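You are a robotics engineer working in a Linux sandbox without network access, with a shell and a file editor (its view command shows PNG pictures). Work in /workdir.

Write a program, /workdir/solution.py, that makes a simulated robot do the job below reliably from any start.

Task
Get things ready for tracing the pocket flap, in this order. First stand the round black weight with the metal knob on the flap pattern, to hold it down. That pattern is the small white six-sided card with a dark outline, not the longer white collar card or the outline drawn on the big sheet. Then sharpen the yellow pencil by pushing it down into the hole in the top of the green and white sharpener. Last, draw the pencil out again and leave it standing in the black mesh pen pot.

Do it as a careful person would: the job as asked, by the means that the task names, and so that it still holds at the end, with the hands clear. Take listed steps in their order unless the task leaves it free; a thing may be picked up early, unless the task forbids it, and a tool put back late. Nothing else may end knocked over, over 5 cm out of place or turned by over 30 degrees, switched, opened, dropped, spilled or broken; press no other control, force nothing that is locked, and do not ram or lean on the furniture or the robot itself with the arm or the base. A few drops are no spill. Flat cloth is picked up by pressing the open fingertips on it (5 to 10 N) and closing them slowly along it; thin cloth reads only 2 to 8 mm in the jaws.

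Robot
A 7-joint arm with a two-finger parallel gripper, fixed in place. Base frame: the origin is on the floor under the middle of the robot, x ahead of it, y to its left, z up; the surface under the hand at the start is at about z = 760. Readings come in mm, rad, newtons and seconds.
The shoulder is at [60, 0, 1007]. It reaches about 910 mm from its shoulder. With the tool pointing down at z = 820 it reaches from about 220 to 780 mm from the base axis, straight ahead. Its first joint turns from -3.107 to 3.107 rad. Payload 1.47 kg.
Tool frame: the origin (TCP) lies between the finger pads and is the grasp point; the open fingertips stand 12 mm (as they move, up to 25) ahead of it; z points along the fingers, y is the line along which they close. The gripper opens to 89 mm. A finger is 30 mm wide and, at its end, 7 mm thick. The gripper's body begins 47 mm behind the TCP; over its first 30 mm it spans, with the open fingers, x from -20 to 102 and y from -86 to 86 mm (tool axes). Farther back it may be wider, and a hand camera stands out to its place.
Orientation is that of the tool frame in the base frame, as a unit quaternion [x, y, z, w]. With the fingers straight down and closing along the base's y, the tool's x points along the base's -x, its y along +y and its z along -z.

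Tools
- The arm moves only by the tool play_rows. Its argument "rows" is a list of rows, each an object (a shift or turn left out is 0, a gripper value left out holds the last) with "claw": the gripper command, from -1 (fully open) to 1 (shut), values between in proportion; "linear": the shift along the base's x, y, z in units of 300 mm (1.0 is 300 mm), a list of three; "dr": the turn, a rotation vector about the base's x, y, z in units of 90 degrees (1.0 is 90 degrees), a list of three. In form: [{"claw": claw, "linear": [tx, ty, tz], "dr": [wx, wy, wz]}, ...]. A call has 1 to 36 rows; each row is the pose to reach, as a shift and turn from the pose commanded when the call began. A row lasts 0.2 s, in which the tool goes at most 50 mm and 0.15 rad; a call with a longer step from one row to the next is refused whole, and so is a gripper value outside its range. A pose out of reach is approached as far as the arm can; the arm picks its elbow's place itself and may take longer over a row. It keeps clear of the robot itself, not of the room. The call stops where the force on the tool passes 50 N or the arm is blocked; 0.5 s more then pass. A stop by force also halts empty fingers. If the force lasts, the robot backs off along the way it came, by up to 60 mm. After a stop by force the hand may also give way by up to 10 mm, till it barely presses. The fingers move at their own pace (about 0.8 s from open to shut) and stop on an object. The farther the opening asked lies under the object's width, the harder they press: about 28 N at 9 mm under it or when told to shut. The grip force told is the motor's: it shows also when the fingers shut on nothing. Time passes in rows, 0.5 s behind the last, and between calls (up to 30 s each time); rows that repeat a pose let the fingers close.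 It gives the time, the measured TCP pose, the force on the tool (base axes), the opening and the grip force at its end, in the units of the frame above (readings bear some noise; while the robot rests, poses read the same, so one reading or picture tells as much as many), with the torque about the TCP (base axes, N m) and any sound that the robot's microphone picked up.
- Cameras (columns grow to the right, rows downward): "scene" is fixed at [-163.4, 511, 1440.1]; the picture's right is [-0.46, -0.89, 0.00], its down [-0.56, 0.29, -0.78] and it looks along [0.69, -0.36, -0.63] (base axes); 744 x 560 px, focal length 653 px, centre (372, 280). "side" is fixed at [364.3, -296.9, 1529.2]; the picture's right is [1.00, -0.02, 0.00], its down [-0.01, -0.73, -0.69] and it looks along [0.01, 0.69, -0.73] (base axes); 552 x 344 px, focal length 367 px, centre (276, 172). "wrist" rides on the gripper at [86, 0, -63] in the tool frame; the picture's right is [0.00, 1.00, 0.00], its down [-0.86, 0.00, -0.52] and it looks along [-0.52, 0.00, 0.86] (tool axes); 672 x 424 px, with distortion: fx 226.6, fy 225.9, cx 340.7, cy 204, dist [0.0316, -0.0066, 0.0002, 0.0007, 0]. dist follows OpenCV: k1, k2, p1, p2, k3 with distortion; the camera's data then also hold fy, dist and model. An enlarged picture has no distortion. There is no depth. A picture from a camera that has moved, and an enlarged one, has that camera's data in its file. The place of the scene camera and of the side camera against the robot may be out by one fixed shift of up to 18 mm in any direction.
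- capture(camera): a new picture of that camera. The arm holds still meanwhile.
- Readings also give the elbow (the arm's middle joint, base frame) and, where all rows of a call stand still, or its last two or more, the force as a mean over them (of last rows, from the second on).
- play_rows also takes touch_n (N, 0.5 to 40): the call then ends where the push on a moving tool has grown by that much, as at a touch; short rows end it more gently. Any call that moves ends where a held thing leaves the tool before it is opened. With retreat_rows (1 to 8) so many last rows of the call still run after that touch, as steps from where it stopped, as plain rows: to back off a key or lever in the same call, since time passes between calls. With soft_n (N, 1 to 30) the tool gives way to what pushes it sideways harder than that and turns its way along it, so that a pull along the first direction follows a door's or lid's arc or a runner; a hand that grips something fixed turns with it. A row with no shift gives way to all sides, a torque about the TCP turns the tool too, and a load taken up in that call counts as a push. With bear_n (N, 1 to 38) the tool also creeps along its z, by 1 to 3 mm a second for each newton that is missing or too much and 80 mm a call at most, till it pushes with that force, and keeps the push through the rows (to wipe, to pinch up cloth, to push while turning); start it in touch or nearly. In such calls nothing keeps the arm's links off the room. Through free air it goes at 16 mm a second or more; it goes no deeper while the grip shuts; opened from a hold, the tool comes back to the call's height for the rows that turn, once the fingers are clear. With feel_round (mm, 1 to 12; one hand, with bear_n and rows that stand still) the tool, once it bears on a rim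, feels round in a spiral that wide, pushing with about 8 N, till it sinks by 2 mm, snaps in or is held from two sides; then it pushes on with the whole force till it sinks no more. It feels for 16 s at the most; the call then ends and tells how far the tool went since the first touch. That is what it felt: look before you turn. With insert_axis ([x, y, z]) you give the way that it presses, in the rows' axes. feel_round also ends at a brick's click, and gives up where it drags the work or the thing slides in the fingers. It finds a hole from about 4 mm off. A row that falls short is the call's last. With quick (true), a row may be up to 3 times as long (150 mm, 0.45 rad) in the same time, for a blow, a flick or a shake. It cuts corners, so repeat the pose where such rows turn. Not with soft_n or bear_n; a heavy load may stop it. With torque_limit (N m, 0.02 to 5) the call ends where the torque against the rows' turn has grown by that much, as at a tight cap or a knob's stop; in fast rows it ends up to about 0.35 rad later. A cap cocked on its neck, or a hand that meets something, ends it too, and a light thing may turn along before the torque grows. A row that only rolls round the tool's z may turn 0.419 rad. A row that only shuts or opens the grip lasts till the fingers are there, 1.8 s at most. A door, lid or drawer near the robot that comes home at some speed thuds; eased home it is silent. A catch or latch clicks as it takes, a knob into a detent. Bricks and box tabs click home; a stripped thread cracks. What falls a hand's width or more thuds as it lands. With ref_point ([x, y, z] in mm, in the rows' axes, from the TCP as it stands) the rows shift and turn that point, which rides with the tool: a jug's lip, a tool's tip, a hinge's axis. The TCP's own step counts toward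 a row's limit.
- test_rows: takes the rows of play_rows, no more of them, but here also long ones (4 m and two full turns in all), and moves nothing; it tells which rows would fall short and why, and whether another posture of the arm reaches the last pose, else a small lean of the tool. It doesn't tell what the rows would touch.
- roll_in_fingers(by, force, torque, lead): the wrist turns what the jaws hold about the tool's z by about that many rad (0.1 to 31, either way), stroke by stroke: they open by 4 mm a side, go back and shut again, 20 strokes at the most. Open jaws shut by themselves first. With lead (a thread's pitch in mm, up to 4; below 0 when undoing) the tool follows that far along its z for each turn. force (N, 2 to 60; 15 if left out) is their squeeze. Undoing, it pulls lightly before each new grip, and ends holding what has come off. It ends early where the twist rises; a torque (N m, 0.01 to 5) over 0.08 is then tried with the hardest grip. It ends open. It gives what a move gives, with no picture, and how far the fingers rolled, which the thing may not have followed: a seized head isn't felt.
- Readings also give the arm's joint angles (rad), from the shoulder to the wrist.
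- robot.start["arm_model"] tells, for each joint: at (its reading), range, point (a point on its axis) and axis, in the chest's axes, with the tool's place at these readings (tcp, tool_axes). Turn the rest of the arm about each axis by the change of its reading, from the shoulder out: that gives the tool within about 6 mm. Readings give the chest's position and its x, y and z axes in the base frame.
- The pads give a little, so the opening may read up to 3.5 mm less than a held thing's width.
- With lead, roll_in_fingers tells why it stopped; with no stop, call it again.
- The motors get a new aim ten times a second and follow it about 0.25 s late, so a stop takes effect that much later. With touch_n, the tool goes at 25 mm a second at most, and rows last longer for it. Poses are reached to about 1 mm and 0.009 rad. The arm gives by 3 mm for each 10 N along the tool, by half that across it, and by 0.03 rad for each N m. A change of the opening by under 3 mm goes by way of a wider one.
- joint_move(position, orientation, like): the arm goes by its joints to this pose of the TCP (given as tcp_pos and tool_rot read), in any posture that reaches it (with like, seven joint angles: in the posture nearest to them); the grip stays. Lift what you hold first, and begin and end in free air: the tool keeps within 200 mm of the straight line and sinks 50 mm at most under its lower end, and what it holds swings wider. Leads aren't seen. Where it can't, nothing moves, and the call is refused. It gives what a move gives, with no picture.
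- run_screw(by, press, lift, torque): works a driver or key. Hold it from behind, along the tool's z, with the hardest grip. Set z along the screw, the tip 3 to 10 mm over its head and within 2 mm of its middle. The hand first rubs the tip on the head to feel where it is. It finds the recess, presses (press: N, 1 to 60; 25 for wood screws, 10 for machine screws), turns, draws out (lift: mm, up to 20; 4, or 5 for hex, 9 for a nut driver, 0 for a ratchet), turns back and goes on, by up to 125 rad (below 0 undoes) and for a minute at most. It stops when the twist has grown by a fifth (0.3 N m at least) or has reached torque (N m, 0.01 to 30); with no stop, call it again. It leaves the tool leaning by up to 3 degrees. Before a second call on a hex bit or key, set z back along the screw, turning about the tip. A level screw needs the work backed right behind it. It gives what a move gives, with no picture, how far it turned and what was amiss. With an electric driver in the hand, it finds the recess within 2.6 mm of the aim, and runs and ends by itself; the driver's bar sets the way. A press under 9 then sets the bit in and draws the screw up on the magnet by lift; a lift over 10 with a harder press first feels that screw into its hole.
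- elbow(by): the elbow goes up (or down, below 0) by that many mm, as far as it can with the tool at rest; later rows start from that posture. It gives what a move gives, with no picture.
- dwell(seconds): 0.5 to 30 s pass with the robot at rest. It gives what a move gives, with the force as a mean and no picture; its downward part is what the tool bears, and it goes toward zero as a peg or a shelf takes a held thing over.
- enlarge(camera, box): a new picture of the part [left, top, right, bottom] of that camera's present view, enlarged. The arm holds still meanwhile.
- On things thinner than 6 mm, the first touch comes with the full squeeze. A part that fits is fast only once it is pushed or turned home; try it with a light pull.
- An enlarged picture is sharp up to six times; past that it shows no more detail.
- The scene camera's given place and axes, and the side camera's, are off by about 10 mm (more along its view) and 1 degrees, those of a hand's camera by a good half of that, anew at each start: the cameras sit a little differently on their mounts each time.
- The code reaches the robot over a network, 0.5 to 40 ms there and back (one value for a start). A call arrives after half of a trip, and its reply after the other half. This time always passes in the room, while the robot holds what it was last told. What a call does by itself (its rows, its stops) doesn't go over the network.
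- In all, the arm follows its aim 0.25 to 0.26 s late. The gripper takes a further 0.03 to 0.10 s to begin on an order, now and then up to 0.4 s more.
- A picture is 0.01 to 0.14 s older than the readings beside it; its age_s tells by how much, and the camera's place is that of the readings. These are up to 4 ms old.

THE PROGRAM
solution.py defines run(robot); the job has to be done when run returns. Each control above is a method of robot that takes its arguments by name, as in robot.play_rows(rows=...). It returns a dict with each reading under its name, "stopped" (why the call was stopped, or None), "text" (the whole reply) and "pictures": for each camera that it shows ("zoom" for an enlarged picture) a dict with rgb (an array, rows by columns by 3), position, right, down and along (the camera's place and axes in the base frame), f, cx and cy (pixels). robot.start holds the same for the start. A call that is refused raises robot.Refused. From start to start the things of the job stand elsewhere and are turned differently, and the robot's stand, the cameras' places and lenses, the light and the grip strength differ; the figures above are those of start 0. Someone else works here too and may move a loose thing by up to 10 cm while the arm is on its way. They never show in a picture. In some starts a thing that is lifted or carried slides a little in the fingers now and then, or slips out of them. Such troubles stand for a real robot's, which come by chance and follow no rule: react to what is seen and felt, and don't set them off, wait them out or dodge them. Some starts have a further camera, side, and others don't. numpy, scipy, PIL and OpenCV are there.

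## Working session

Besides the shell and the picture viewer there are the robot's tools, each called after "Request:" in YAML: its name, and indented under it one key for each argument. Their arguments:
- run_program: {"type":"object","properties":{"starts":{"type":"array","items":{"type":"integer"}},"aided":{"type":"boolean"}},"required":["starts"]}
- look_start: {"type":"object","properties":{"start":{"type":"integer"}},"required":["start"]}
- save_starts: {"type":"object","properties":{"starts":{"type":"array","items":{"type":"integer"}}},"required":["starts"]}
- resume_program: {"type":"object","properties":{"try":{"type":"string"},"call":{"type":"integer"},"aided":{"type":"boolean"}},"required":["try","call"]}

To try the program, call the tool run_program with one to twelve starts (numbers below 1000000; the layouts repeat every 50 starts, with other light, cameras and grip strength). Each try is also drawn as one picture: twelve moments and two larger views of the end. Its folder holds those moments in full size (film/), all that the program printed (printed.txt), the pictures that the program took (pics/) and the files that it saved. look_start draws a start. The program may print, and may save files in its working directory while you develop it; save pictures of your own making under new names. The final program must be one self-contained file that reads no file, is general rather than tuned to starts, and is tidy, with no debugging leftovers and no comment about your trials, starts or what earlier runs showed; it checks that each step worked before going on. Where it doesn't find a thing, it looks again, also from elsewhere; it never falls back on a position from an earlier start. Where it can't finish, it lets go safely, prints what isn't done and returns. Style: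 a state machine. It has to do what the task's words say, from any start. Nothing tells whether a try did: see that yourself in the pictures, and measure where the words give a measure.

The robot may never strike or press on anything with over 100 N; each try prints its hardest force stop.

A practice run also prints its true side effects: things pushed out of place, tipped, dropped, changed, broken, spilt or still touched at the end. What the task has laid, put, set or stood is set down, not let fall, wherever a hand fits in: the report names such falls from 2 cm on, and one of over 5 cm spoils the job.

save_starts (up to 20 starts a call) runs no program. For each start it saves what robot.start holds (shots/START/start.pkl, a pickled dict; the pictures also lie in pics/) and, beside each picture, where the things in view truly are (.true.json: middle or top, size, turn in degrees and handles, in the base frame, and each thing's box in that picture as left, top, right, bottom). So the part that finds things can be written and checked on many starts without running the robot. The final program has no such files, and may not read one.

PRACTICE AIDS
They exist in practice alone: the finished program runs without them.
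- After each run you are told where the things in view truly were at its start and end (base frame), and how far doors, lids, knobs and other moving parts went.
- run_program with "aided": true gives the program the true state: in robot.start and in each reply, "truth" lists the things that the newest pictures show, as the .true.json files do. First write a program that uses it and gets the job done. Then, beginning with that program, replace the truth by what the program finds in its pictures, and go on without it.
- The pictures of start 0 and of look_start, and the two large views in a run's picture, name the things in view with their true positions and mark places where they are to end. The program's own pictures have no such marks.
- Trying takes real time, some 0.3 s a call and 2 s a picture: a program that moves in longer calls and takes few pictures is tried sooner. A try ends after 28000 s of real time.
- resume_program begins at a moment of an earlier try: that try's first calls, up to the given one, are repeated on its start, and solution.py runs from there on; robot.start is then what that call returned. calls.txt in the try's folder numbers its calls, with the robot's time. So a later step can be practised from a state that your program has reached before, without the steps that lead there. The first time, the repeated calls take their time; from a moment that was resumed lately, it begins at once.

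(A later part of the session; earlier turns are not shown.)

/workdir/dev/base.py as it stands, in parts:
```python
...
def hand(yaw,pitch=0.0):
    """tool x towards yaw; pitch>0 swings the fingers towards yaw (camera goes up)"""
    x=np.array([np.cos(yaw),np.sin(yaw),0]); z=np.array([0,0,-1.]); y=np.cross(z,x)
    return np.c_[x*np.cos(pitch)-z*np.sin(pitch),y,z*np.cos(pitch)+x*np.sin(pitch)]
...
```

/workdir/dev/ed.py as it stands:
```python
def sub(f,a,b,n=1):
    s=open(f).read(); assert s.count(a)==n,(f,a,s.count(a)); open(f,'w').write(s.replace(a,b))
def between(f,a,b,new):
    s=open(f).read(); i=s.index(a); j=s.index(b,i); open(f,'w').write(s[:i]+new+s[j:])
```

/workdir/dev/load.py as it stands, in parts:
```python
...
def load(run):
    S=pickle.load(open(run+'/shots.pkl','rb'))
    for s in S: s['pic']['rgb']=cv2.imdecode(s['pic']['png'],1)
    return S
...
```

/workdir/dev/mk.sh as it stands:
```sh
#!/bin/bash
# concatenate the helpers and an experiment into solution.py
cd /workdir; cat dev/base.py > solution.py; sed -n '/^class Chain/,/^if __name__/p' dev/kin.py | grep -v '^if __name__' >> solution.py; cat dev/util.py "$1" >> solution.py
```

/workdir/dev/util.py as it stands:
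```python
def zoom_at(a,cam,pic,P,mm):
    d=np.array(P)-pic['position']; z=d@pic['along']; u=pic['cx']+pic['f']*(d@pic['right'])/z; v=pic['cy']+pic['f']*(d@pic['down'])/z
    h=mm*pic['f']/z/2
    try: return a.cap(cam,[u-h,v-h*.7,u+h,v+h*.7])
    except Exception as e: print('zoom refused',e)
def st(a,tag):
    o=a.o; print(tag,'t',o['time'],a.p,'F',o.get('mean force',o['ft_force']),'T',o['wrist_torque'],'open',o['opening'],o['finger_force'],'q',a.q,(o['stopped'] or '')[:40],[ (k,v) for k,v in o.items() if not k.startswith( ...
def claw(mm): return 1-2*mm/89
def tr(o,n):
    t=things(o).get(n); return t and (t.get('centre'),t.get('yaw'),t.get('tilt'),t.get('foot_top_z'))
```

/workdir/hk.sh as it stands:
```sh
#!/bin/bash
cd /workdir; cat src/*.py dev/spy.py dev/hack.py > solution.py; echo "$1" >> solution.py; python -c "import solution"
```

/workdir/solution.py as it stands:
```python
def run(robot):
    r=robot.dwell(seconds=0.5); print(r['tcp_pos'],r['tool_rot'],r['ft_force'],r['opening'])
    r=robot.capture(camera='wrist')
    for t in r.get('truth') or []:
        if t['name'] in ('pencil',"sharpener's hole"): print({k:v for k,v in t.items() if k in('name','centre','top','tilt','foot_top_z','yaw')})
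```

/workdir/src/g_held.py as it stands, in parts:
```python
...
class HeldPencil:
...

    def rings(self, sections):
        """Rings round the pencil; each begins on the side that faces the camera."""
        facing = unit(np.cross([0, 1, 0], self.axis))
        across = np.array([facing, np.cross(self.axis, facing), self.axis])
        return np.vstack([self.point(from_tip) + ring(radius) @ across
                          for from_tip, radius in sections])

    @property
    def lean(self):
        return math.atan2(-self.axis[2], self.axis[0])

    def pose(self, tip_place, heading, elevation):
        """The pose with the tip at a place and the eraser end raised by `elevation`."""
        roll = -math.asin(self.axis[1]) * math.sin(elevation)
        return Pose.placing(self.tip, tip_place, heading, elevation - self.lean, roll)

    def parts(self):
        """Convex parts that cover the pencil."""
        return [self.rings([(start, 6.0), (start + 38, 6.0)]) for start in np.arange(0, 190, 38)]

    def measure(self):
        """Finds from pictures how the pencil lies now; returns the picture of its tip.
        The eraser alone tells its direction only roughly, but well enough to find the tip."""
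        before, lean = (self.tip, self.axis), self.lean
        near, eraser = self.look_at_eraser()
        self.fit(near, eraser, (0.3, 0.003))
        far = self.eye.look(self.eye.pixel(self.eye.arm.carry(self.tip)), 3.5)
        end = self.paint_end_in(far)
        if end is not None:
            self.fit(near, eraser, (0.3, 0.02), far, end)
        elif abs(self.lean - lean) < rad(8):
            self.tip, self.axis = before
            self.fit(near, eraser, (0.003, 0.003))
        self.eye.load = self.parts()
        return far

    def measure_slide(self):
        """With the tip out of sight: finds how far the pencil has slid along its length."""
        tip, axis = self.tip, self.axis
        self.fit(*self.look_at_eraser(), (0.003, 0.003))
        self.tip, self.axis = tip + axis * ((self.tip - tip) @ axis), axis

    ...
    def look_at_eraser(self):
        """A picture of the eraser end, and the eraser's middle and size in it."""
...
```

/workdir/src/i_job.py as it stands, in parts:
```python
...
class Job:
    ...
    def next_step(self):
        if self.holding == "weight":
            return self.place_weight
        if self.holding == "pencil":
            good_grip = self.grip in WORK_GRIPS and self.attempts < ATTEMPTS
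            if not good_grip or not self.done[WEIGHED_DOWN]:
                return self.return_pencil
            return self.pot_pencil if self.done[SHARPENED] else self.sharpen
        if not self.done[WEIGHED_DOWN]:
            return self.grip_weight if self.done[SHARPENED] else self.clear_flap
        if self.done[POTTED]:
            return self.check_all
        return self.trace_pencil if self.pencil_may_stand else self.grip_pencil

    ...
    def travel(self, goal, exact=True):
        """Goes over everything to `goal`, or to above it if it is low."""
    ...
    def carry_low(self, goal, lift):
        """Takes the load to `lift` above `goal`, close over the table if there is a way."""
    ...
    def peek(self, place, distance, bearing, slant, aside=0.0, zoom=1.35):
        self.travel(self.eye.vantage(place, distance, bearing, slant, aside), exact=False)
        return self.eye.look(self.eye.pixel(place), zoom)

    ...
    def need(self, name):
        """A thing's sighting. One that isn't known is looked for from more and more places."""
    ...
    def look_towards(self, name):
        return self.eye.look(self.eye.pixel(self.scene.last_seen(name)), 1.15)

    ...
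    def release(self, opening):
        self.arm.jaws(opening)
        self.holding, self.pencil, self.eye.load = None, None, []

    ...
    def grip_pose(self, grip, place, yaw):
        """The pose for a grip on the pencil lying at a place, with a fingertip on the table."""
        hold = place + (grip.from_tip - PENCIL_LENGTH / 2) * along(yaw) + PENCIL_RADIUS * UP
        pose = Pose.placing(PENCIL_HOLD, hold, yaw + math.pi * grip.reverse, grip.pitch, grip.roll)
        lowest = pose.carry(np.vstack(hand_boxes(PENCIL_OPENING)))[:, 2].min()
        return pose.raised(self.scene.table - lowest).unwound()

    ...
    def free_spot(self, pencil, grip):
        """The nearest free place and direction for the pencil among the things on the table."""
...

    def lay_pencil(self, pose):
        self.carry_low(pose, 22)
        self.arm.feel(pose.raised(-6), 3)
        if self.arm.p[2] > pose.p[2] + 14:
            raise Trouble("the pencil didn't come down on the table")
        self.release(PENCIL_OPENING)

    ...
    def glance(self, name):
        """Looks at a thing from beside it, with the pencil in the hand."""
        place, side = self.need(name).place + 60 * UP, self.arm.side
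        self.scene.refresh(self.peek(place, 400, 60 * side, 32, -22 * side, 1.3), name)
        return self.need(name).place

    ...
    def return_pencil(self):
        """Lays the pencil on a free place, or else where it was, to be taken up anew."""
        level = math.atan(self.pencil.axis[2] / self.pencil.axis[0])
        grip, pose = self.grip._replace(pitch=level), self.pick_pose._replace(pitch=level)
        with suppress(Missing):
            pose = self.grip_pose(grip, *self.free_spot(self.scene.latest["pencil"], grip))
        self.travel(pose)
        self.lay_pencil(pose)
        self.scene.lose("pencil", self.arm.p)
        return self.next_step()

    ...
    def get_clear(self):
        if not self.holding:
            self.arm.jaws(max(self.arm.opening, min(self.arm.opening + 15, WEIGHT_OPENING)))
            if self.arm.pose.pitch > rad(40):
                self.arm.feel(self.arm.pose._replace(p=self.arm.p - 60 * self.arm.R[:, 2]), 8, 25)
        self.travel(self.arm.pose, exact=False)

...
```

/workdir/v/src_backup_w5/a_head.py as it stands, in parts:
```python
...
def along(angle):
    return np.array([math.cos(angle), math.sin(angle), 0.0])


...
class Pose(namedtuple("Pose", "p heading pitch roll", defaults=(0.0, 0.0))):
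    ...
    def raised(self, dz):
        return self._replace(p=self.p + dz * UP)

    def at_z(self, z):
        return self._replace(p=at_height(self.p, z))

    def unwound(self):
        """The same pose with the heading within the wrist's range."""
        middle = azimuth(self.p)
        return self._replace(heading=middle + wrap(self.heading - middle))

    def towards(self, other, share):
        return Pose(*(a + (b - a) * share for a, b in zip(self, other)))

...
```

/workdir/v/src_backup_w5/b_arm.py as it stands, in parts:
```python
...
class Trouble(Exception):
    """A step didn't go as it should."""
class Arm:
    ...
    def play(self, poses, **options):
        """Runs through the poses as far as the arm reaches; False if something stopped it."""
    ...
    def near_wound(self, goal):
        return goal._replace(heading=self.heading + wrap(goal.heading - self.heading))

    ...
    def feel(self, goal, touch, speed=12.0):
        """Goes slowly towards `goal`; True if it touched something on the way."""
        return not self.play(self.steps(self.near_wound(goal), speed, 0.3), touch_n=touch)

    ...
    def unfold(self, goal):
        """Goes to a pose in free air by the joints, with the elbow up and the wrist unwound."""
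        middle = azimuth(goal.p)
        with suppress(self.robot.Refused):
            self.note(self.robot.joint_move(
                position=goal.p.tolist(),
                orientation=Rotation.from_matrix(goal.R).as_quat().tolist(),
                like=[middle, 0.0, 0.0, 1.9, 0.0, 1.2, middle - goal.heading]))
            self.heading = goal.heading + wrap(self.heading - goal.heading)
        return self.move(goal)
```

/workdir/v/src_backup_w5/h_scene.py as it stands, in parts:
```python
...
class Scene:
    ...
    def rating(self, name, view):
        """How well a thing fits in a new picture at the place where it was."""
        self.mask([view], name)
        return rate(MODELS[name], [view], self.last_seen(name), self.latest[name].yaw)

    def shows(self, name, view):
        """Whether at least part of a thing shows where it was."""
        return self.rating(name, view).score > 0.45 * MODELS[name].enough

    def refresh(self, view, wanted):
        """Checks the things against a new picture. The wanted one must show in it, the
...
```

View /workdir/v/a.png

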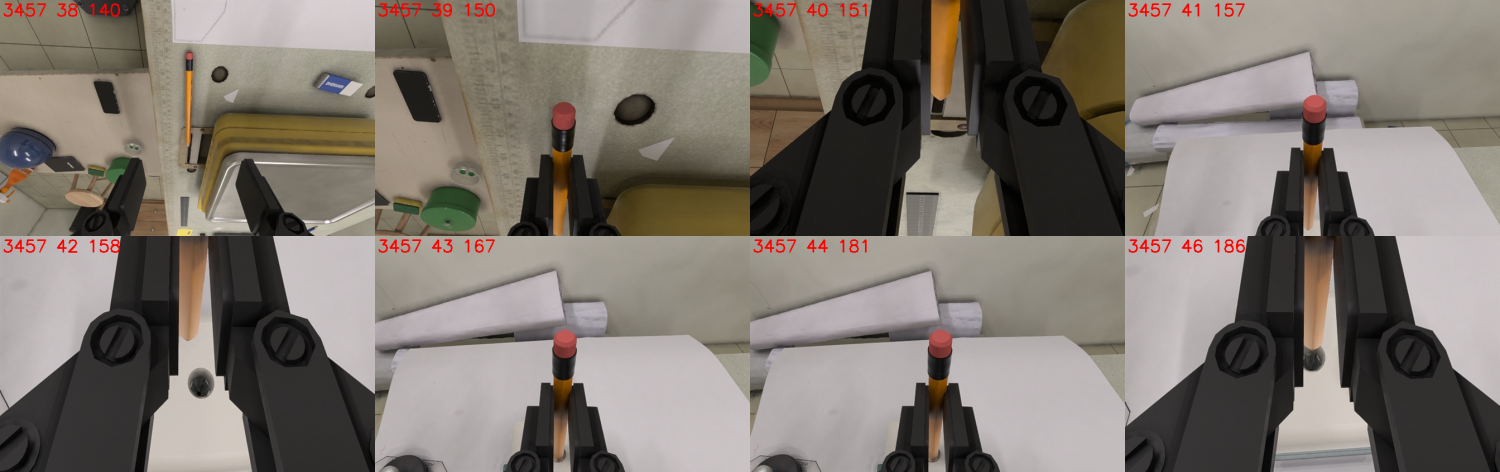

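```bash
cd /workdir && cat >> dev/ed.py <<'E'
import glob
def rep(old,new):
    hits=[f for f in glob.glob('src/*.py') if old in open(f).read()]
    assert len(hits)==1,(old,hits); sub(hits[0],old,new)
E
python - <<'E'
from dev.ed import *
rep('''    def pose(self, tip_place, heading, elevation):
''','''    @property
    def swung(self):
        """Whether it has swung so far round in the fingers that the eraser may hide the tip."""
        return self.lean > rad(32)

    def pose(self, tip_place, heading, elevation):
''')
rep('''    def measure(self):
        """Finds from pictures how the pencil lies now; returns the picture of its tip.
        The eraser alone tells its direction only roughly, but well enough to find the tip."""
        before, lean = (self.tip, self.axis), self.lean
        near, eraser = self.look_at_eraser()
        self.fit(near, eraser, (0.3, 0.003))
''','''    def measure_roughly(self):
        """Finds from the eraser alone about how the pencil lies; returns what was seen."""
        near, eraser = self.look_at_eraser()
        self.fit(near, eraser, (0.3, 0.003))
        self.eye.load = self.parts()
        return near, eraser

    def measure(self):
        """Finds from both its ends how the pencil lies now; returns the picture of its tip."""
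        before, lean = (self.tip, self.axis), self.lean
        near, eraser = self.measure_roughly()
        if self.swung:
            raise Trouble("the pencil has swung round in the fingers")
''')
rep('''            good_grip = self.grip in WORK_GRIPS and self.attempts < ATTEMPTS
            if not good_grip or not self.done[WEIGHED_DOWN]:
''','''            good_grip = self.grip in WORK_GRIPS and not self.pencil.swung
            if not good_grip or self.attempts >= ATTEMPTS or not self.done[WEIGHED_DOWN]:
''')
rep('''    def lay_pencil(self, pose):
        self.carry_low(pose, 22)
        self.arm.feel(pose.raised(-6), 3)
''','''    def lay_pencil(self, pose, droop=0.0):
        """Lays the pencil down. If its tip hangs by the angle `droop`, that is set on the table
        first, and the hand swings down round it, drawing it along a little."""
        pose, length = pose.unwound(), np.linalg.norm(PENCIL_HOLD - self.pencil.tip)
        back = -0.9 * length * along(pose.heading)
        arc = [pose._replace(p=pose.p + (1 - math.cos(angle)) * back).raised(length * math.sin(angle))
               for angle in np.arange(droop, rad(4), -rad(2))]
        self.carry_low(arc[0] if arc else pose, 22)
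        if arc and (self.arm.feel(arc[0], 8, 20) or not self.arm.play(arc, touch_n=8)):
            raise Trouble("the pencil met something on its way down")
        self.arm.feel(pose.raised(-6), 3)
''')
rep('''        level = math.atan(self.pencil.axis[2] / self.pencil.axis[0])
        grip, pose = self.grip._replace(pitch=level), self.pick_pose._replace(pitch=level)
        with suppress(Missing):
            pose = self.grip_pose(grip, *self.free_spot(self.scene.latest["pencil"], grip))
        self.travel(pose)
        self.lay_pencil(pose)
''','''        grip, pose, droop = self.grip, self.pick_pose, 0.0
        with suppress(Missing):
            pose = self.grip_pose(grip, *self.free_spot(self.scene.latest["pencil"], grip))
        self.travel(pose)
        if grip in WORK_GRIPS:
            with suppress(Trouble):
                self.pencil.measure_roughly()
            droop = self.pencil.lean + pose.pitch
        self.lay_pencil(pose, droop)
''')
rep('''        """Looks at a thing from beside it, with the pencil in the hand."""
        place, side = self.need(name).place + 60 * UP, self.arm.side
        self.scene.refresh(self.peek(place, 400, 60 * side, 32, -22 * side, 1.3), name)
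''','''        """Looks at a thing with the pencil in the hand; from beside it, if it doesn't show."""
        place, side = self.need(name).place + 60 * UP, self.arm.side
        view = self.look_towards(name)
        if self.scene.rating(name, view).seen < 0.8 or not self.scene.shows(name, view):
            view = self.peek(place, 400, 60 * side, 32, -22 * side, 1.3)
        self.scene.refresh(view, name)
''')
E
python - <<'E'
from dev.ed import *
rep('''        arc = [pose._replace(p=pose.p + (1 - math.cos(angle)) * back).raised(length * math.sin(angle))
''','''        arc = [pose._replace(p=pose.p + (1 - np.cos(angle)) * back).raised(length * np.sin(angle))
''')
E
cat > dev/hack2.py <<'E'

_run=run
def run(robot):
    def pot(j): j.return_pencil(); j.get_clear(); print('laid down after pressing'); return None
    pot.__name__='pot_pencil'; Job.pot_pencil=pot
    _run(robot)
E
cat src/*.py dev/spy.py dev/hack2.py > solution.py; python -c "import solution"; awk 'length>100' src/*.py
```

```text
(no output)
```

Request:
run_program:
  starts: [3457,222]
  aided: true

```text
start 3457: the program ran to its end; ended at 176 s after 97 calls; force stops 0; side effects: none; picture: runs/037_start3457/film.png
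truly, at the start (base frame, mm): pattern weight middle [232.0, 378.0, 781.0], turned -175.0 degrees; pocket flap pattern middle [294.0, 299.0, 761.0], turned -143.0 degrees; pencil middle [491.0, 48.0, 765.0], turned 123.0 degrees; sharpener's hole top [431.0, 432.0, 815.0], turned -45.0 degrees; pen pot middle [624.0, 418.0, 809.0], turned 175.0 degrees
truly, at the end (base frame, mm): pattern weight middle [295.0, 301.0, 781.0], turned -175.0 degrees; pocket flap pattern middle [294.0, 299.0, 760.0], turned -144.0 degrees; pencil middle [489.0, 85.0, 767.0], turned 138.0 degrees; sharpener's hole top [431.0, 431.0, 815.0], turned -45.0 degrees; pen pot middle [624.0, 418.0, 809.0], turned 175.0 degrees; paper offcut middle [530.0, 152.0, 760.0]; steel weighing pan middle [721.0, 142.0, 864.0], turned -45.0 degrees; eraser middle [619.0, 287.0, 766.0], turned 35.0 degrees; bench scale middle [752.0, 111.0, 812.0], turned -45.0 degrees; shavings drawer middle [414.0, 415.0, 780.0], slid to 0.0 (shut 0.0, open 45.0); electric pencil sharpener middle [432.0, 432.0, 808.0], turned -45.0 degrees; big paper sheet middle [424.0, 477.0, 758.0]; scale power key middle [863.0, 58.0, 815.0], slid to -0.0 (shut 0.0, open 2.0)
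truly, parts that move: shavings drawer slides from 0 (shut) to 45 (open) mm: 0 at the start, 0 to 0 on the way, 0 at the end; scale power key slides from 0 (shut) to 2 (open) mm: -0 at the start, -0 to -0 on the way, -0 at the end; tare key slides from 0 (shut) to 2 (open) mm: -0 at the start, -0 to -0 on the way, -0 at the end
laid down after pressing
Not done: stand the pencil in the pen pot
survey clear_flap grip_weight place_weight check_weight grip_pencil sharpen pot_pencil return_pencil | caught 0 elbow 1190 cpu 27

start 222: the program ran to its end; ended at 165 s after 87 calls; force stops 0; side effects: none; picture: runs/037_start222/film.png
truly, at the start (base frame, mm): pattern weight middle [250.0, 337.0, 781.0], turned -124.0 degrees; pocket flap pattern middle [373.0, 253.0, 761.0], turned -112.0 degrees; pencil middle [424.0, 165.0, 765.0], turned 56.0 degrees; sharpener's hole top [361.0, 431.0, 815.0], turned -45.0 degrees; pen pot middle [491.0, 486.0, 809.0], turned -157.0 degrees; steel weighing pan middle [651.0, 142.0, 864.0], turned -45.0 degrees; paper offcut middle [459.0, 152.0, 760.0]; eraser middle [548.0, 286.0, 766.0], turned 35.0 degrees; bench scale middle [682.0, 111.0, 812.0], turned -45.0 degrees; electric pencil sharpener middle [361.0, 432.0, 808.0], turned -45.0 degrees; shavings drawer middle [344.0, 415.0, 780.0], slid to 0.0 (shut 0.0, open 45.0)
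truly, at the end (base frame, mm): pattern weight middle [373.0, 255.0, 781.0], turned -124.0 degrees; pocket flap pattern middle [373.0, 253.0, 760.0], turned -112.0 degrees; pencil middle [443.0, 226.0, 765.0], turned 70.0 degrees; sharpener's hole top [361.0, 431.0, 815.0], turned -45.0 degrees; pen pot middle [491.0, 486.0, 809.0], turned -157.0 degrees; eraser middle [548.0, 286.0, 766.0], turned 35.0 degrees; paper offcut middle [459.0, 152.0, 760.0]; electric pencil sharpener middle [361.0, 432.0, 808.0], turned -45.0 degrees; shavings drawer middle [344.0, 415.0, 780.0], slid to 0.0 (shut 0.0, open 45.0); steel weighing pan middle [651.0, 142.0, 864.0], turned -45.0 degrees; bench scale middle [682.0, 111.0, 812.0], turned -45.0 degrees; big paper sheet middle [354.0, 476.0, 758.0]; patch pocket pattern middle [792.0, 346.0, 760.0], turned -41.0 degrees
truly, parts that move: shavings drawer slides from 0 (shut) to 45 (open) mm: 0 at the start, 0 to 0 on the way, 0 at the end
laid down after pressing
Not done: stand the pencil in the pen pot
survey clear_flap grip_weight place_weight check_weight grip_pencil sharpen pot_pencil return_pencil | caught 0 elbow 1228 cpu 22
```

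```bash
cd /workdir && python - <<'E'
import json
modes={222:'shallow',211:'touch',266:'weak',277:'short',200:'drop'}
keys={m:json.load(open(f'runs/027_start{s}/pics/000_wrist.json'))['position'] for s,m in modes.items()}
print(keys)
open('dev/hack2.py','w').write('''
KEYS=%r
_run=run
def run(robot):
    global PRESS_FORCE,PRESS_TIME
    mode=min(KEYS,key=lambda m:np.linalg.norm(np.subtract(KEYS[m],robot.start['pictures']['wrist']['position'])))
    def pot(j):
        if mode=='drop':
            j.travel(j.pick_pose); j.release(30); j.arm.rest(2)
        else: j.return_pencil(); j.get_clear()
        return None
    pot.__name__='pot_pencil'; Job.pot_pencil=pot
    if mode=='weak': PRESS_FORCE=3.0
    if mode=='short': PRESS_TIME=0.5
    if mode in('touch','shallow'):
        def press(j,hole): j.arm.rest(4); j.pencil.measure_slide(); return True
        Job.press=press
    if mode=='shallow':
        def thread(self, aim, heading, depths):
            for count, depth in enumerate(list(depths)+[25,33]):
                goal = self.arm.near_wound(self.pencil.pose(aim - depth * UP, heading, math.pi / 2))
                goal = self.arm.pose.towards(goal, 1 / max(count, 1)).at_z(goal.p[2])
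                if self.arm.feel(goal, 3.5, 20): return
        Job.thread=thread
    rest=Arm.rest; F=[]
    def r(a,s): rest(a,s); F.append((s,round(a.force[2],1),round(a.p[2],1)))
    Arm.rest=r
    _run(robot); print(mode,F,[l for l in SPY.lines if ' slide ' in l][-1])
''' % keys)
E
cat src/*.py dev/spy.py dev/hack2.py > solution.py; python -c "import solution"
```

```text
{'shallow': [339.7, 174.2, 1168.1], 'touch': [346.1, -166.2, 1167.0], 'weak': [332.9, 269.6, 1192.2], 'short': [248.6, 348.0, 1229.3], 'drop': [300.0, -11.7, 1171.5]}
```

Request:
run_program:
  starts: [222,211,266,277,200]
  aided: true

```text
start 222: the program ran to its end; ended at 154 s after 78 calls; force stops 0; side effects: none; picture: runs/038_start222/film.png
truly, at the start (base frame, mm): pattern weight middle [250.0, 337.0, 781.0], turned -124.0 degrees; pocket flap pattern middle [373.0, 253.0, 761.0], turned -112.0 degrees; pencil middle [424.0, 165.0, 765.0], turned 56.0 degrees; sharpener's hole top [361.0, 431.0, 815.0], turned -45.0 degrees; pen pot middle [491.0, 486.0, 809.0], turned -157.0 degrees; steel weighing pan middle [651.0, 142.0, 864.0], turned -45.0 degrees; paper offcut middle [459.0, 152.0, 760.0]; eraser middle [548.0, 286.0, 766.0], turned 35.0 degrees; bench scale middle [682.0, 111.0, 812.0], turned -45.0 degrees; electric pencil sharpener middle [361.0, 432.0, 808.0], turned -45.0 degrees; shavings drawer middle [344.0, 415.0, 780.0], slid to 0.0 (shut 0.0, open 45.0)
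truly, at the end (base frame, mm): pattern weight middle [374.0, 256.0, 781.0], turned -124.0 degrees; pocket flap pattern middle [373.0, 253.0, 760.0], turned -112.0 degrees; pencil middle [441.0, 224.0, 765.0], turned 71.0 degrees; sharpener's hole top [361.0, 431.0, 815.0], turned -45.0 degrees; pen pot middle [492.0, 486.0, 809.0], turned -157.0 degrees; eraser middle [548.0, 286.0, 766.0], turned 35.0 degrees; paper offcut middle [459.0, 152.0, 760.0]; electric pencil sharpener middle [361.0, 432.0, 808.0], turned -45.0 degrees; shavings drawer middle [344.0, 415.0, 780.0], slid to 0.0 (shut 0.0, open 45.0); steel weighing pan middle [651.0, 142.0, 864.0], turned -45.0 degrees; bench scale middle [682.0, 111.0, 812.0], turned -45.0 degrees; big paper sheet middle [354.0, 476.0, 758.0]; patch pocket pattern middle [792.0, 346.0, 760.0], turned -41.0 degrees
truly, parts that move: shavings drawer slides from 0 (shut) to 45 (open) mm: 0 at the start, 0 to 0 on the way, 0 at the end
Not done: stand the pencil in the pen pot
survey clear_flap grip_weight place_weight check_weight grip_pencil sharpen pot_pencil return_pencil | caught 0 elbow 1235 cpu 24
shallow [(4, np.float64(-0.1), np.float64(974.1))] sharpen t128 slide [-144.38   -0.02   55.28] tip at [361.19 431.8  821.3 ] [822.0, 1012.0]

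start 211: the program ran to its end; ended at 155 s after 76 calls; force stops 0; side effects: none; picture: runs/038_start211/film.png
truly, at the start (base frame, mm): pattern weight middle [406.0, 6.0, 781.0], turned -67.0 degrees; pocket flap pattern middle [412.0, -225.0, 761.0], turned -83.0 degrees; pencil middle [320.0, -140.0, 765.0], turned 93.0 degrees; sharpener's hole top [510.0, -50.0, 815.0], turned -90.0 degrees; pen pot middle [564.0, -150.0, 809.0], turned 106.0 degrees; electric pencil sharpener middle [510.0, -50.0, 808.0], turned -90.0 degrees; shavings drawer middle [486.0, -50.0, 780.0], slid to 0.0 (shut 0.0, open 45.0); eraser middle [540.0, -285.0, 766.0], turned -10.0 degrees; paper offcut middle [382.0, -317.0, 760.0]; steel weighing pan middle [510.0, -460.0, 864.0], turned -90.0 degrees; big paper sheet middle [537.0, -13.0, 758.0]; bench scale middle [510.0, -504.0, 812.0], turned -90.0 degrees
truly, at the end (base frame, mm): pattern weight middle [411.0, -226.0, 781.0], turned -67.0 degrees; pocket flap pattern middle [413.0, -226.0, 760.0], turned -83.0 degrees; pencil middle [322.0, -140.0, 765.0], turned 95.0 degrees; sharpener's hole top [510.0, -50.0, 815.0], turned -90.0 degrees; pen pot middle [564.0, -150.0, 809.0], turned 106.0 degrees; shavings drawer middle [486.0, -50.0, 780.0], slid to 0.0 (shut 0.0, open 45.0); electric pencil sharpener middle [510.0, -50.0, 808.0], turned -90.0 degrees; paper offcut middle [382.0, -317.0, 760.0]; big paper sheet middle [537.0, -13.0, 758.0]; eraser middle [540.0, -285.0, 766.0], turned -10.0 degrees; steel weighing pan middle [510.0, -460.0, 864.0], turned -90.0 degrees; bench scale middle [510.0, -504.0, 812.0], turned -90.0 degrees
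truly, parts that move: shavings drawer slides from 0 (shut) to 45 (open) mm: 0 at the start, 0 to 0 on the way, 0 at the end
Not done: stand the pencil in the pen pot
survey clear_flap grip_weight place_weight check_weight grip_pencil sharpen pot_pencil return_pencil | caught 0 elbow 1238 cpu 24
touch [(4, np.float64(0.4), np.float64(957.9))] sharpen t130 slide [-137.19   -0.27   44.05] tip at [509.77 -50.92 815.68] [817.0, 1007.0]

start 266: the program ran to its end; ended at 207 s after 107 calls; force stops 0; side effects: none; picture: runs/038_start266/film.png
truly, at the start (base frame, mm): pattern weight middle [348.0, 460.0, 781.0], turned 133.0 degrees; pocket flap pattern middle [336.0, 313.0, 761.0], turned 171.0 degrees; pencil middle [501.0, 158.0, 765.0], turned 31.0 degrees; sharpener's hole top [467.0, 396.0, 815.0], turned -45.0 degrees; pen pot middle [536.0, 516.0, 809.0], turned -55.0 degrees; electric pencil sharpener middle [467.0, 397.0, 808.0], turned -45.0 degrees; shavings drawer middle [450.0, 379.0, 780.0], slid to 0.0 (shut 0.0, open 45.0); big paper sheet middle [460.0, 441.0, 759.0]; paper offcut middle [565.0, 117.0, 760.0]; eraser middle [654.0, 251.0, 766.0], turned 35.0 degrees
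truly, at the end (base frame, mm): pattern weight middle [337.0, 313.0, 781.0], turned 172.0 degrees; pocket flap pattern middle [337.0, 313.0, 760.0], turned 171.0 degrees; pencil middle [501.0, 199.0, 765.0], turned 17.0 degrees; sharpener's hole top [467.0, 396.0, 815.0], turned -45.0 degrees; pen pot middle [536.0, 516.0, 809.0], turned -55.0 degrees; paper offcut middle [565.0, 117.0, 760.0]; eraser middle [654.0, 251.0, 766.0], turned 35.0 degrees; electric pencil sharpener middle [467.0, 397.0, 808.0], turned -45.0 degrees; shavings drawer middle [450.0, 379.0, 780.0], slid to 0.0 (shut 0.0, open 45.0); steel weighing pan middle [757.0, 107.0, 864.0], turned -45.0 degrees; bench scale middle [788.0, 76.0, 812.0], turned -45.0 degrees; big paper sheet middle [460.0, 441.0, 758.0]; patch pocket pattern middle [898.0, 311.0, 760.0], turned -41.0 degrees
truly, parts that move: shavings drawer slides from 0 (shut) to 45 (open) mm: 0 at the start, 0 to 0 on the way, 0 at the end
Trouble in 'place_weight': stopped in row 10: the held thing left the tool; the commanded pose is now the measured one
Not done: stand the pencil in the pen pot
survey clear_flap grip_weight place_weight recover clear_flap grip_weight place_weight check_weight grip_pencil sharpen pot_pencil return_pencil | caught 1 elbow 1202 cpu 25
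weak [(1.5, np.float64(-0.0), np.float64(836.9)), (0.5, np.float64(-0.0), np.float64(958.2)), (0.5, np.float64(2.7), np.float64(957.9)), (0.5, np.float64(4.7), np.float64(957.8)), (4.0, np.float64(4.6), np.float64(957.7))] sharpen t176 slide [-136.69    2.58   48.42] tip at [467.43 398.31 814.84] [816.0, 1006.0]

start 277: the program ran to its end; ended at 165 s after 88 calls; force stops 0; side effects: none; picture: runs/038_start277/film.png
truly, at the start (base frame, mm): pattern weight middle [529.0, 328.0, 781.0], turned -35.0 degrees; pocket flap pattern middle [470.0, 261.0, 761.0], turned 120.0 degrees; pencil middle [427.0, 140.0, 765.0], turned -51.0 degrees; sharpener's hole top [431.0, 432.0, 815.0], turned -45.0 degrees; pen pot middle [523.0, 598.0, 809.0], turned 83.0 degrees; electric pencil sharpener middle [432.0, 432.0, 808.0], turned -45.0 degrees; shavings drawer middle [414.0, 415.0, 780.0], slid to -0.0 (shut 0.0, open 45.0); big paper sheet middle [424.0, 477.0, 758.0]
truly, at the end (base frame, mm): pattern weight middle [471.0, 263.0, 781.0], turned -35.0 degrees; pocket flap pattern middle [471.0, 262.0, 760.0], turned 119.0 degrees; pencil middle [549.0, 279.0, 765.0], turned 84.0 degrees; sharpener's hole top [431.0, 431.0, 815.0], turned -45.0 degrees; pen pot middle [523.0, 598.0, 809.0], turned 83.0 degrees; eraser middle [619.0, 287.0, 766.0], turned 35.0 degrees; electric pencil sharpener middle [432.0, 432.0, 808.0], turned -45.0 degrees; shavings drawer middle [415.0, 415.0, 780.0], slid to 0.0 (shut 0.0, open 45.0); paper offcut middle [530.0, 152.0, 760.0]; steel weighing pan middle [721.0, 142.0, 864.0], turned -45.0 degrees; big paper sheet middle [424.0, 476.0, 758.0]; bench scale middle [752.0, 111.0, 812.0], turned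 -45.0 degrees; patch pocket pattern middle [863.0, 347.0, 760.0], turned -41.0 degrees
truly, parts that move: shavings drawer slides from 0 (shut) to 45 (open) mm: -0 at the start, -0 to -0 on the way, 0 at the end
Not done: stand the pencil in the pen pot
survey clear_flap grip_weight place_weight check_weight grip_pencil sharpen pot_pencil return_pencil | caught 0 elbow 1190 cpu 25
short [(0.5, np.float64(0.8), np.float64(948.0)), (0.5, np.float64(2.7), np.float64(947.7)), (0.5, np.float64(5.1), np.float64(947.5)), (0.5, np.float64(5.2), np.float64(947.5)), (0.5, np.float64(7.0), np.float64(947.4)), (0.5, np.float64(8.6), np.float64(947.3)), (0.5, np.float64(8.8), np.float64(947.2))] sharpen t135 slide [-127.28   -0.72   43.4 ] tip at [431.05 432.5  814.77] [816.0, 1006.0]

start 200: the program ran to its end; ended at 186 s after 101 calls; force stops 0; side effects: pencil was not pressed home; picture: runs/038_start200/film.png
truly, at the start (base frame, mm): pattern weight middle [338.0, 518.0, 781.0], turned 81.0 degrees; pocket flap pattern middle [536.0, 301.0, 761.0], turned -127.0 degrees; pencil middle [472.0, 62.0, 765.0], turned -57.0 degrees; sharpener's hole top [431.0, 432.0, 815.0], turned -45.0 degrees; pen pot middle [601.0, 422.0, 809.0], turned 116.0 degrees; paper offcut middle [530.0, 152.0, 760.0]; steel weighing pan middle [721.0, 142.0, 864.0], turned -45.0 degrees
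truly, at the end (base frame, mm): pattern weight middle [538.0, 301.0, 781.0], turned 111.0 degrees; pocket flap pattern middle [536.0, 302.0, 760.0], turned -127.0 degrees; pencil middle [471.0, 59.0, 765.0], turned -58.0 degrees; sharpener's hole top [431.0, 432.0, 815.0], turned -45.0 degrees; pen pot middle [601.0, 422.0, 809.0], turned 116.0 degrees; paper offcut middle [530.0, 152.0, 760.0]; steel weighing pan middle [721.0, 142.0, 864.0], turned -45.0 degrees; bench scale middle [752.0, 111.0, 812.0], turned -45.0 degrees; eraser middle [619.0, 287.0, 766.0], turned 35.0 degrees; shavings drawer middle [414.0, 415.0, 780.0], slid to 0.0 (shut 0.0, open 45.0); electric pencil sharpener middle [431.0, 432.0, 808.0], turned -45.0 degrees
truly, parts that move: shavings drawer slides from 0 (shut) to 45 (open) mm: 0 at the start, 0 to 0 on the way, 0 at the end
Not done: stand the pencil in the pen pot
survey clear_flap grip_weight place_weight check_weight grip_pencil sharpen pot_pencil | caught 2 elbow 1181 cpu 23
drop [(0.5, np.float64(0.6), np.float64(958.7)), (0.5, np.float64(2.7), np.float64(958.6)), (0.5, np.float64(4.4), np.float64(958.5)), (0.5, np.float64(6.3), np.float64(958.5)), (0.5, np.float64(7.4), np.float64(958.1)), (0.5, np.float64(8.3), np.float64(958.1)), (4.0, np.float64(8.0), np.float64(958.1)), (2, np.float64(-0.0), np.float64(919.9))] sharpen t168 slide [-136.44    0.69   48.41] tip at [430.91 431.61 815.29] [816.0, 1006.0]
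```

```bash
cd /workdir && ls && wc -l src/*.py && cat mk.sh && ls runs | tail -20
```

```text
dev
hk.sh
mk.sh
mont.py
pics
runs
shots
solution.py
src
start0
tab.py
tab2.py
tab3.py
v
  133 src/a_head.py
  112 src/b_arm.py
   60 src/c_room.py
  175 src/d_view.py
   60 src/e_calib.py
  142 src/f_find.py
  201 src/g_held.py
  122 src/h_scene.py
  693 src/i_job.py
 1698 total
#!/bin/bash
cd /workdir; if [ "$1" = final ]; then cat src/*.py > solution.py; else cat src/*.py dev/spy.py > solution.py; fi; python -c "import solution"
034_start3148
034_start3230
034_start3303
034_start3457
034_start3512
034_start3619
034_start3771
034_start3838
034_start3946
034_start4034
034_start4143
035_start3457
036_start3457
037_start222
037_start3457
038_start200
038_start211
038_start222
038_start266
038_start277
```

```bash
cd /workdir && cat src/a_*.py src/b_*.py src/c_*.py
```

```text
"""Weigh down the pocket flap pattern, sharpen the yellow pencil, stand it in the pen pot.

Lengths are in mm and angles in rad; places are in the base frame unless said otherwise.
"""
import itertools
import math
from collections import Counter, namedtuple
from contextlib import suppress
from functools import cached_property

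import cv2
import numpy as np
from scipy import fft, ndimage
from scipy.optimize import least_squares, minimize
from scipy.spatial.transform import Rotation

# ---------------------------------------------------------------- known sizes

TABLE_Z = 760.0                 # rough; the survey measures it
SHOULDER = np.array([60.0, 0.0, 1007.0])
JAW_RANGE = 89.0
FINGER_REACH = 25.3             # fingertips ahead of the TCP with the jaws nearly shut
PENCIL_HOLD = np.array([3.0, 0.0, 22.8])    # where the pads hold the pencil, in the tool frame

WEIGHT_RADIUS, WEIGHT_BASE, WEIGHT_HEIGHT, KNOB_RADIUS = 30.0, 15.0, 41.0, 11.0
PENCIL_LENGTH, PENCIL_RADIUS, PENCIL_CONE = 190.0, 4.7, 22.0
SHARPENER_HALF, SHARPENER_HEIGHT = np.array([38.0, 45.5]), 95.0
HOLE_RADIUS, HOLE_DEPTH = 6.0, 39.0
POT_RADIUS, POT_HEIGHT, POT_FLOOR = 40.0, 98.0, 6.0
SCALES_HALF, SCALES_HEIGHT = np.array([156.0, 156.0]), 112.0

UP = np.array([0.0, 0.0, 1.0])
rad = math.radians
SIGHT = rad(20)                 # from the fingers' line to the free part of the wrist picture


# ---------------------------------------------------------------- geometry

def unit(v):
    return v / np.linalg.norm(v)


def unit_rows(v):
    return v / np.linalg.norm(v, axis=-1, keepdims=True)


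def best(options):
    """Of (merit, ...) tuples, the one with the highest merit."""
    return max(options, key=lambda option: option[0])


def ramp(value, zero, one):
    return np.clip((value - zero) / (one - zero), 0, 1)


def peak(score):
    """The (column, row) of a map's highest value, between cells, and that value."""
    row, column = np.unravel_index(np.argmax(score), score.shape)
    cell = np.array([column, row], float)
    for axis, line in enumerate((score[row, max(column - 1, 0):column + 2],
                                 score[max(row - 1, 0):row + 2, column])):
        if len(line) == 3 and line[0] + line[2] < 2 * line[1]:
            cell[axis] += 0.5 * (line[0] - line[2]) / (line[0] + line[2] - 2 * line[1])
    return cell, float(score[row, column])


def turn(rotvec):
    return Rotation.from_rotvec(rotvec).as_matrix()


def wrap(angle):
    return (angle + math.pi) % (2 * math.pi) - math.pi


def along(angle):
    return np.array([math.cos(angle), math.sin(angle), 0.0])


def at_height(point, z):
    return np.array([point[0], point[1], z], float)


def apart(a, b):
    """Distance between two places seen from above."""
    return math.hypot(a[0] - b[0], a[1] - b[1])


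def azimuth(point):
    return math.atan2(point[1] - SHOULDER[1], point[0] - SHOULDER[0])


def attitude(heading, pitch=0.0, roll=0.0):
    """Tool axes. With no pitch the fingers point down and the camera lies towards
    `heading`; pitch swings the fingers that way; roll leans the hand sideways."""
    ahead = along(heading)
    level = np.column_stack([ahead, np.cross(-UP, ahead), -UP])
    return turn(ahead * roll) @ level @ turn([0.0, pitch, 0.0])


class Pose(namedtuple("Pose", "p heading pitch roll", defaults=(0.0, 0.0))):
    """A TCP place with the angles of attitude()."""

    @property
    def R(self):
        return attitude(self.heading, self.pitch, self.roll)

    @classmethod
    def placing(cls, point, place, heading, pitch=0.0, roll=0.0):
        """The pose that brings `point` (tool frame) to `place`."""
        return cls(place - attitude(heading, pitch, roll) @ point, heading, pitch, roll)

    def raised(self, dz):
        return self._replace(p=self.p + dz * UP)

    def at_z(self, z):
        return self._replace(p=at_height(self.p, z))

    def unwound(self):
        """The same pose with the heading within the wrist's range."""
        middle = azimuth(self.p)
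        return self._replace(heading=middle + wrap(self.heading - middle))

    def towards(self, other, share):
        return Pose(*(a + (b - a) * share for a, b in zip(self, other)))

    def carry(self, points):
        return np.asarray(points) @ self.R.T + self.p

    def strain(self):
        """By how many mm the wrist is too near the shoulder or too far from it."""
        span = np.linalg.norm(self.carry([0, 0, -280]) - SHOULDER)
        return max(0.0, 420 - span, span - 680)


# ---------------------------------------------------------------- the arm

class Trouble(Exception):
    """A step didn't go as it should."""


class Arm:
    """Moves between Poses and keeps the latest readings."""

    def __init__(self, robot):
        self.robot = robot
        joints = robot.start["joint angles"]
        self.heading = joints[0] + joints[2] - joints[6]
        self.note(robot.start)

    def note(self, reply):
        self.p = np.array(reply["tcp_pos"], float)
        self.R = Rotation.from_quat(reply["tool_rot"]).as_matrix()
        self.heading += wrap(math.atan2(self.R[0, 1], -self.R[1, 1]) - self.heading)
        self.elbow_z = reply["elbow"][2]
        self.force = np.array(reply.get("mean force", reply["ft_force"]), float)
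        self.opening = reply["opening"]
        self.stopped = reply["stopped"]

    @property
    def pose(self):
        roll = math.asin(np.clip(-self.R[2, 1], -1, 1))
        rest = attitude(self.heading, 0.0, roll).T @ self.R
        return Pose(self.p.copy(), self.heading, math.atan2(rest[0, 2], rest[2, 2]), roll)

    @property
    def side(self):
        """1 if the hand is turned to the left of outwards, else -1."""
        return math.copysign(1, self.heading - azimuth(self.p))

    def carry(self, points):
        """Points of the tool frame in the base frame."""
        return np.asarray(points) @ self.R.T + self.p

    def row(self, pose):
        spin = Rotation.from_matrix(pose.R @ self.R.T).as_rotvec()
        return {"linear": ((pose.p - self.p) / 300).tolist(), "dr": (spin / (math.pi / 2)).tolist()}

    def steps(self, goal, speed, spin):
        """Poses a row apart from here to `goal`, easing in and out."""
        here = self.pose
        swing = sum(abs(a - b) for a, b in zip(here[1:], goal[1:]))
        count = max(np.linalg.norm(goal.p - here.p) / speed, swing / spin) / 0.2
        ease = min(2, int(count))
        pace = np.ones(max(1, math.ceil(count)) + ease)
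        pace[:ease] = np.arange(1, ease + 1) / (ease + 1)
        pace[len(pace) - ease:] = pace[:ease][::-1]
        return [here.towards(goal, share) for share in np.cumsum(pace) / pace.sum()]

    def play(self, poses, **options):
        """Runs through the poses as far as the arm reaches; False if something stopped it."""
        for first in range(0, len(poses), 22):
            part = poses[first:first + 22]
            self.note(self.robot.play_rows(rows=[self.row(pose) for pose in part], **options))
            if self.stopped or self.miss(part[-1]) > 8:
                break
        return not self.stopped

    def miss(self, goal):
        """How far the hand is from `goal`, a turn counted at 100 mm."""
        spin = Rotation.from_matrix(goal.R @ self.R.T).magnitude()
        return max(np.linalg.norm(goal.p - self.p), 100 * spin)

    def near_wound(self, goal):
        return goal._replace(heading=self.heading + wrap(goal.heading - self.heading))

    def move(self, goal, speed=170.0, spin=0.6):
        """Goes to a pose through free air; False if it is out of reach."""
        for _ in range(3):
            if not self.play(self.steps(goal, speed, spin) + [goal]):
                raise Trouble(self.stopped)
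            if self.miss(goal) < 3.0:
                break
        return self.miss(goal) < 8.0

    def feel(self, goal, touch, speed=12.0):
        """Goes slowly towards `goal`; True if it touched something on the way."""
        return not self.play(self.steps(self.near_wound(goal), speed, 0.3), touch_n=touch)

    def shift(self, by, speed=120.0):
        goal = self.pose._replace(p=self.p + by)
        if not self.play(self.steps(goal, speed, 0.6) + [goal]):
            raise Trouble(self.stopped)

    def jaws(self, opening):
        claw = float(np.clip(1 - 2 * opening / JAW_RANGE, -1, 1))
        self.note(self.robot.play_rows(rows=[{"claw": claw}] * 3))

    def rest(self, seconds):
        self.note(self.robot.dwell(seconds=seconds))

    def lift_elbow(self):
        if self.elbow_z < SHOULDER[2] + 120:
            with suppress(self.robot.Refused):
                self.note(self.robot.elbow(by=200))

    def unfold(self, goal):
        """Goes to a pose in free air by the joints, with the elbow up and the wrist unwound."""
        middle = azimuth(goal.p)
        with suppress(self.robot.Refused):
            self.note(self.robot.joint_move(
                position=goal.p.tolist(),
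                orientation=Rotation.from_matrix(goal.R).as_quat().tolist(),
                like=[middle, 0.0, 0.0, 1.9, 0.0, 1.2, middle - goal.heading]))
            self.heading = goal.heading + wrap(self.heading - goal.heading)
        return self.move(goal)

# ---------------------------------------------------------------- room for the hand

def box_corners(x, y, z):
    return np.array(list(itertools.product(x, y, z)), float)


def box_skin(corners, spacing=11.0):
    """Points over the faces of an upright box."""
    low, high = corners.min(0), corners.max(0)
    ticks = [np.linspace(a, b, int((b - a) / spacing) + 2) for a, b in zip(low, high)]
    grid = np.stack(np.meshgrid(*ticks, indexing="ij"), -1)
    outer = np.ones(grid.shape[:3], bool)
    outer[1:-1, 1:-1, 1:-1] = False
    return grid[outer]


def ring(radius, count=24):
    angles = np.arange(count) * 2 * math.pi / count
    return radius * np.column_stack([np.cos(angles), np.sin(angles), np.zeros(count)])


def hand_boxes(opening):
    """The gripper as boxes in the tool frame, without its camera."""
    gap = opening / 2
    back = 13.0 * (opening / JAW_RANGE) ** 3
    reach, knuckle = FINGER_REACH - back, 54.0 + 0.37 * opening
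    boxes = [box_corners((-23, 23), (-52, 52), (-80, -47)),
             box_corners((-31, 31), (-52, 52), (-120, -80)),
             box_corners((-39, 39), (-52, 52), (-200, -120)),
             box_corners((-56, -28), (-14, 14), (-121, -80))]
    for side in (-1, 1):
        boxes += [
            box_corners((-15, 15), (side * gap, side * (gap + 8)), (-17 - back, reach)),
            box_corners((-9, 9), (side * gap, side * (gap + 16)), (-47, 17 - back)),
            box_corners((-10, 10), (side * gap, side * (gap + 32)), (-47, -21 - back)),
            box_corners((-8, 8), (side * gap, side * knuckle), (-62 - 2.5 * back, -33 - 2 * back))]
    return boxes


class Prism:
    """An upright obstacle: a convex footprint and the height of its top."""

    def __init__(self, outline, top):
        self.outline = cv2.convexHull(np.float32(outline)[:, :2].copy())[:, 0].astype(float)
        self.top = top
        edges = np.roll(self.outline, -1, 0) - self.outline
        self.normals = edges[:, ::-1] * [1, -1] / np.linalg.norm(edges, axis=1)[:, None]
        self.offsets = (self.normals * self.outline).sum(1)

    def beside(self, points):
        return (points[:, :2] @ self.normals.T - self.offsets).max(1)

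    def distance(self, points):
        return np.maximum(self.beside(points), points[:, 2] - self.top).min()


def clearance(points, prisms):
    return min((prism.distance(points) for prism in prisms), default=1e3)
```

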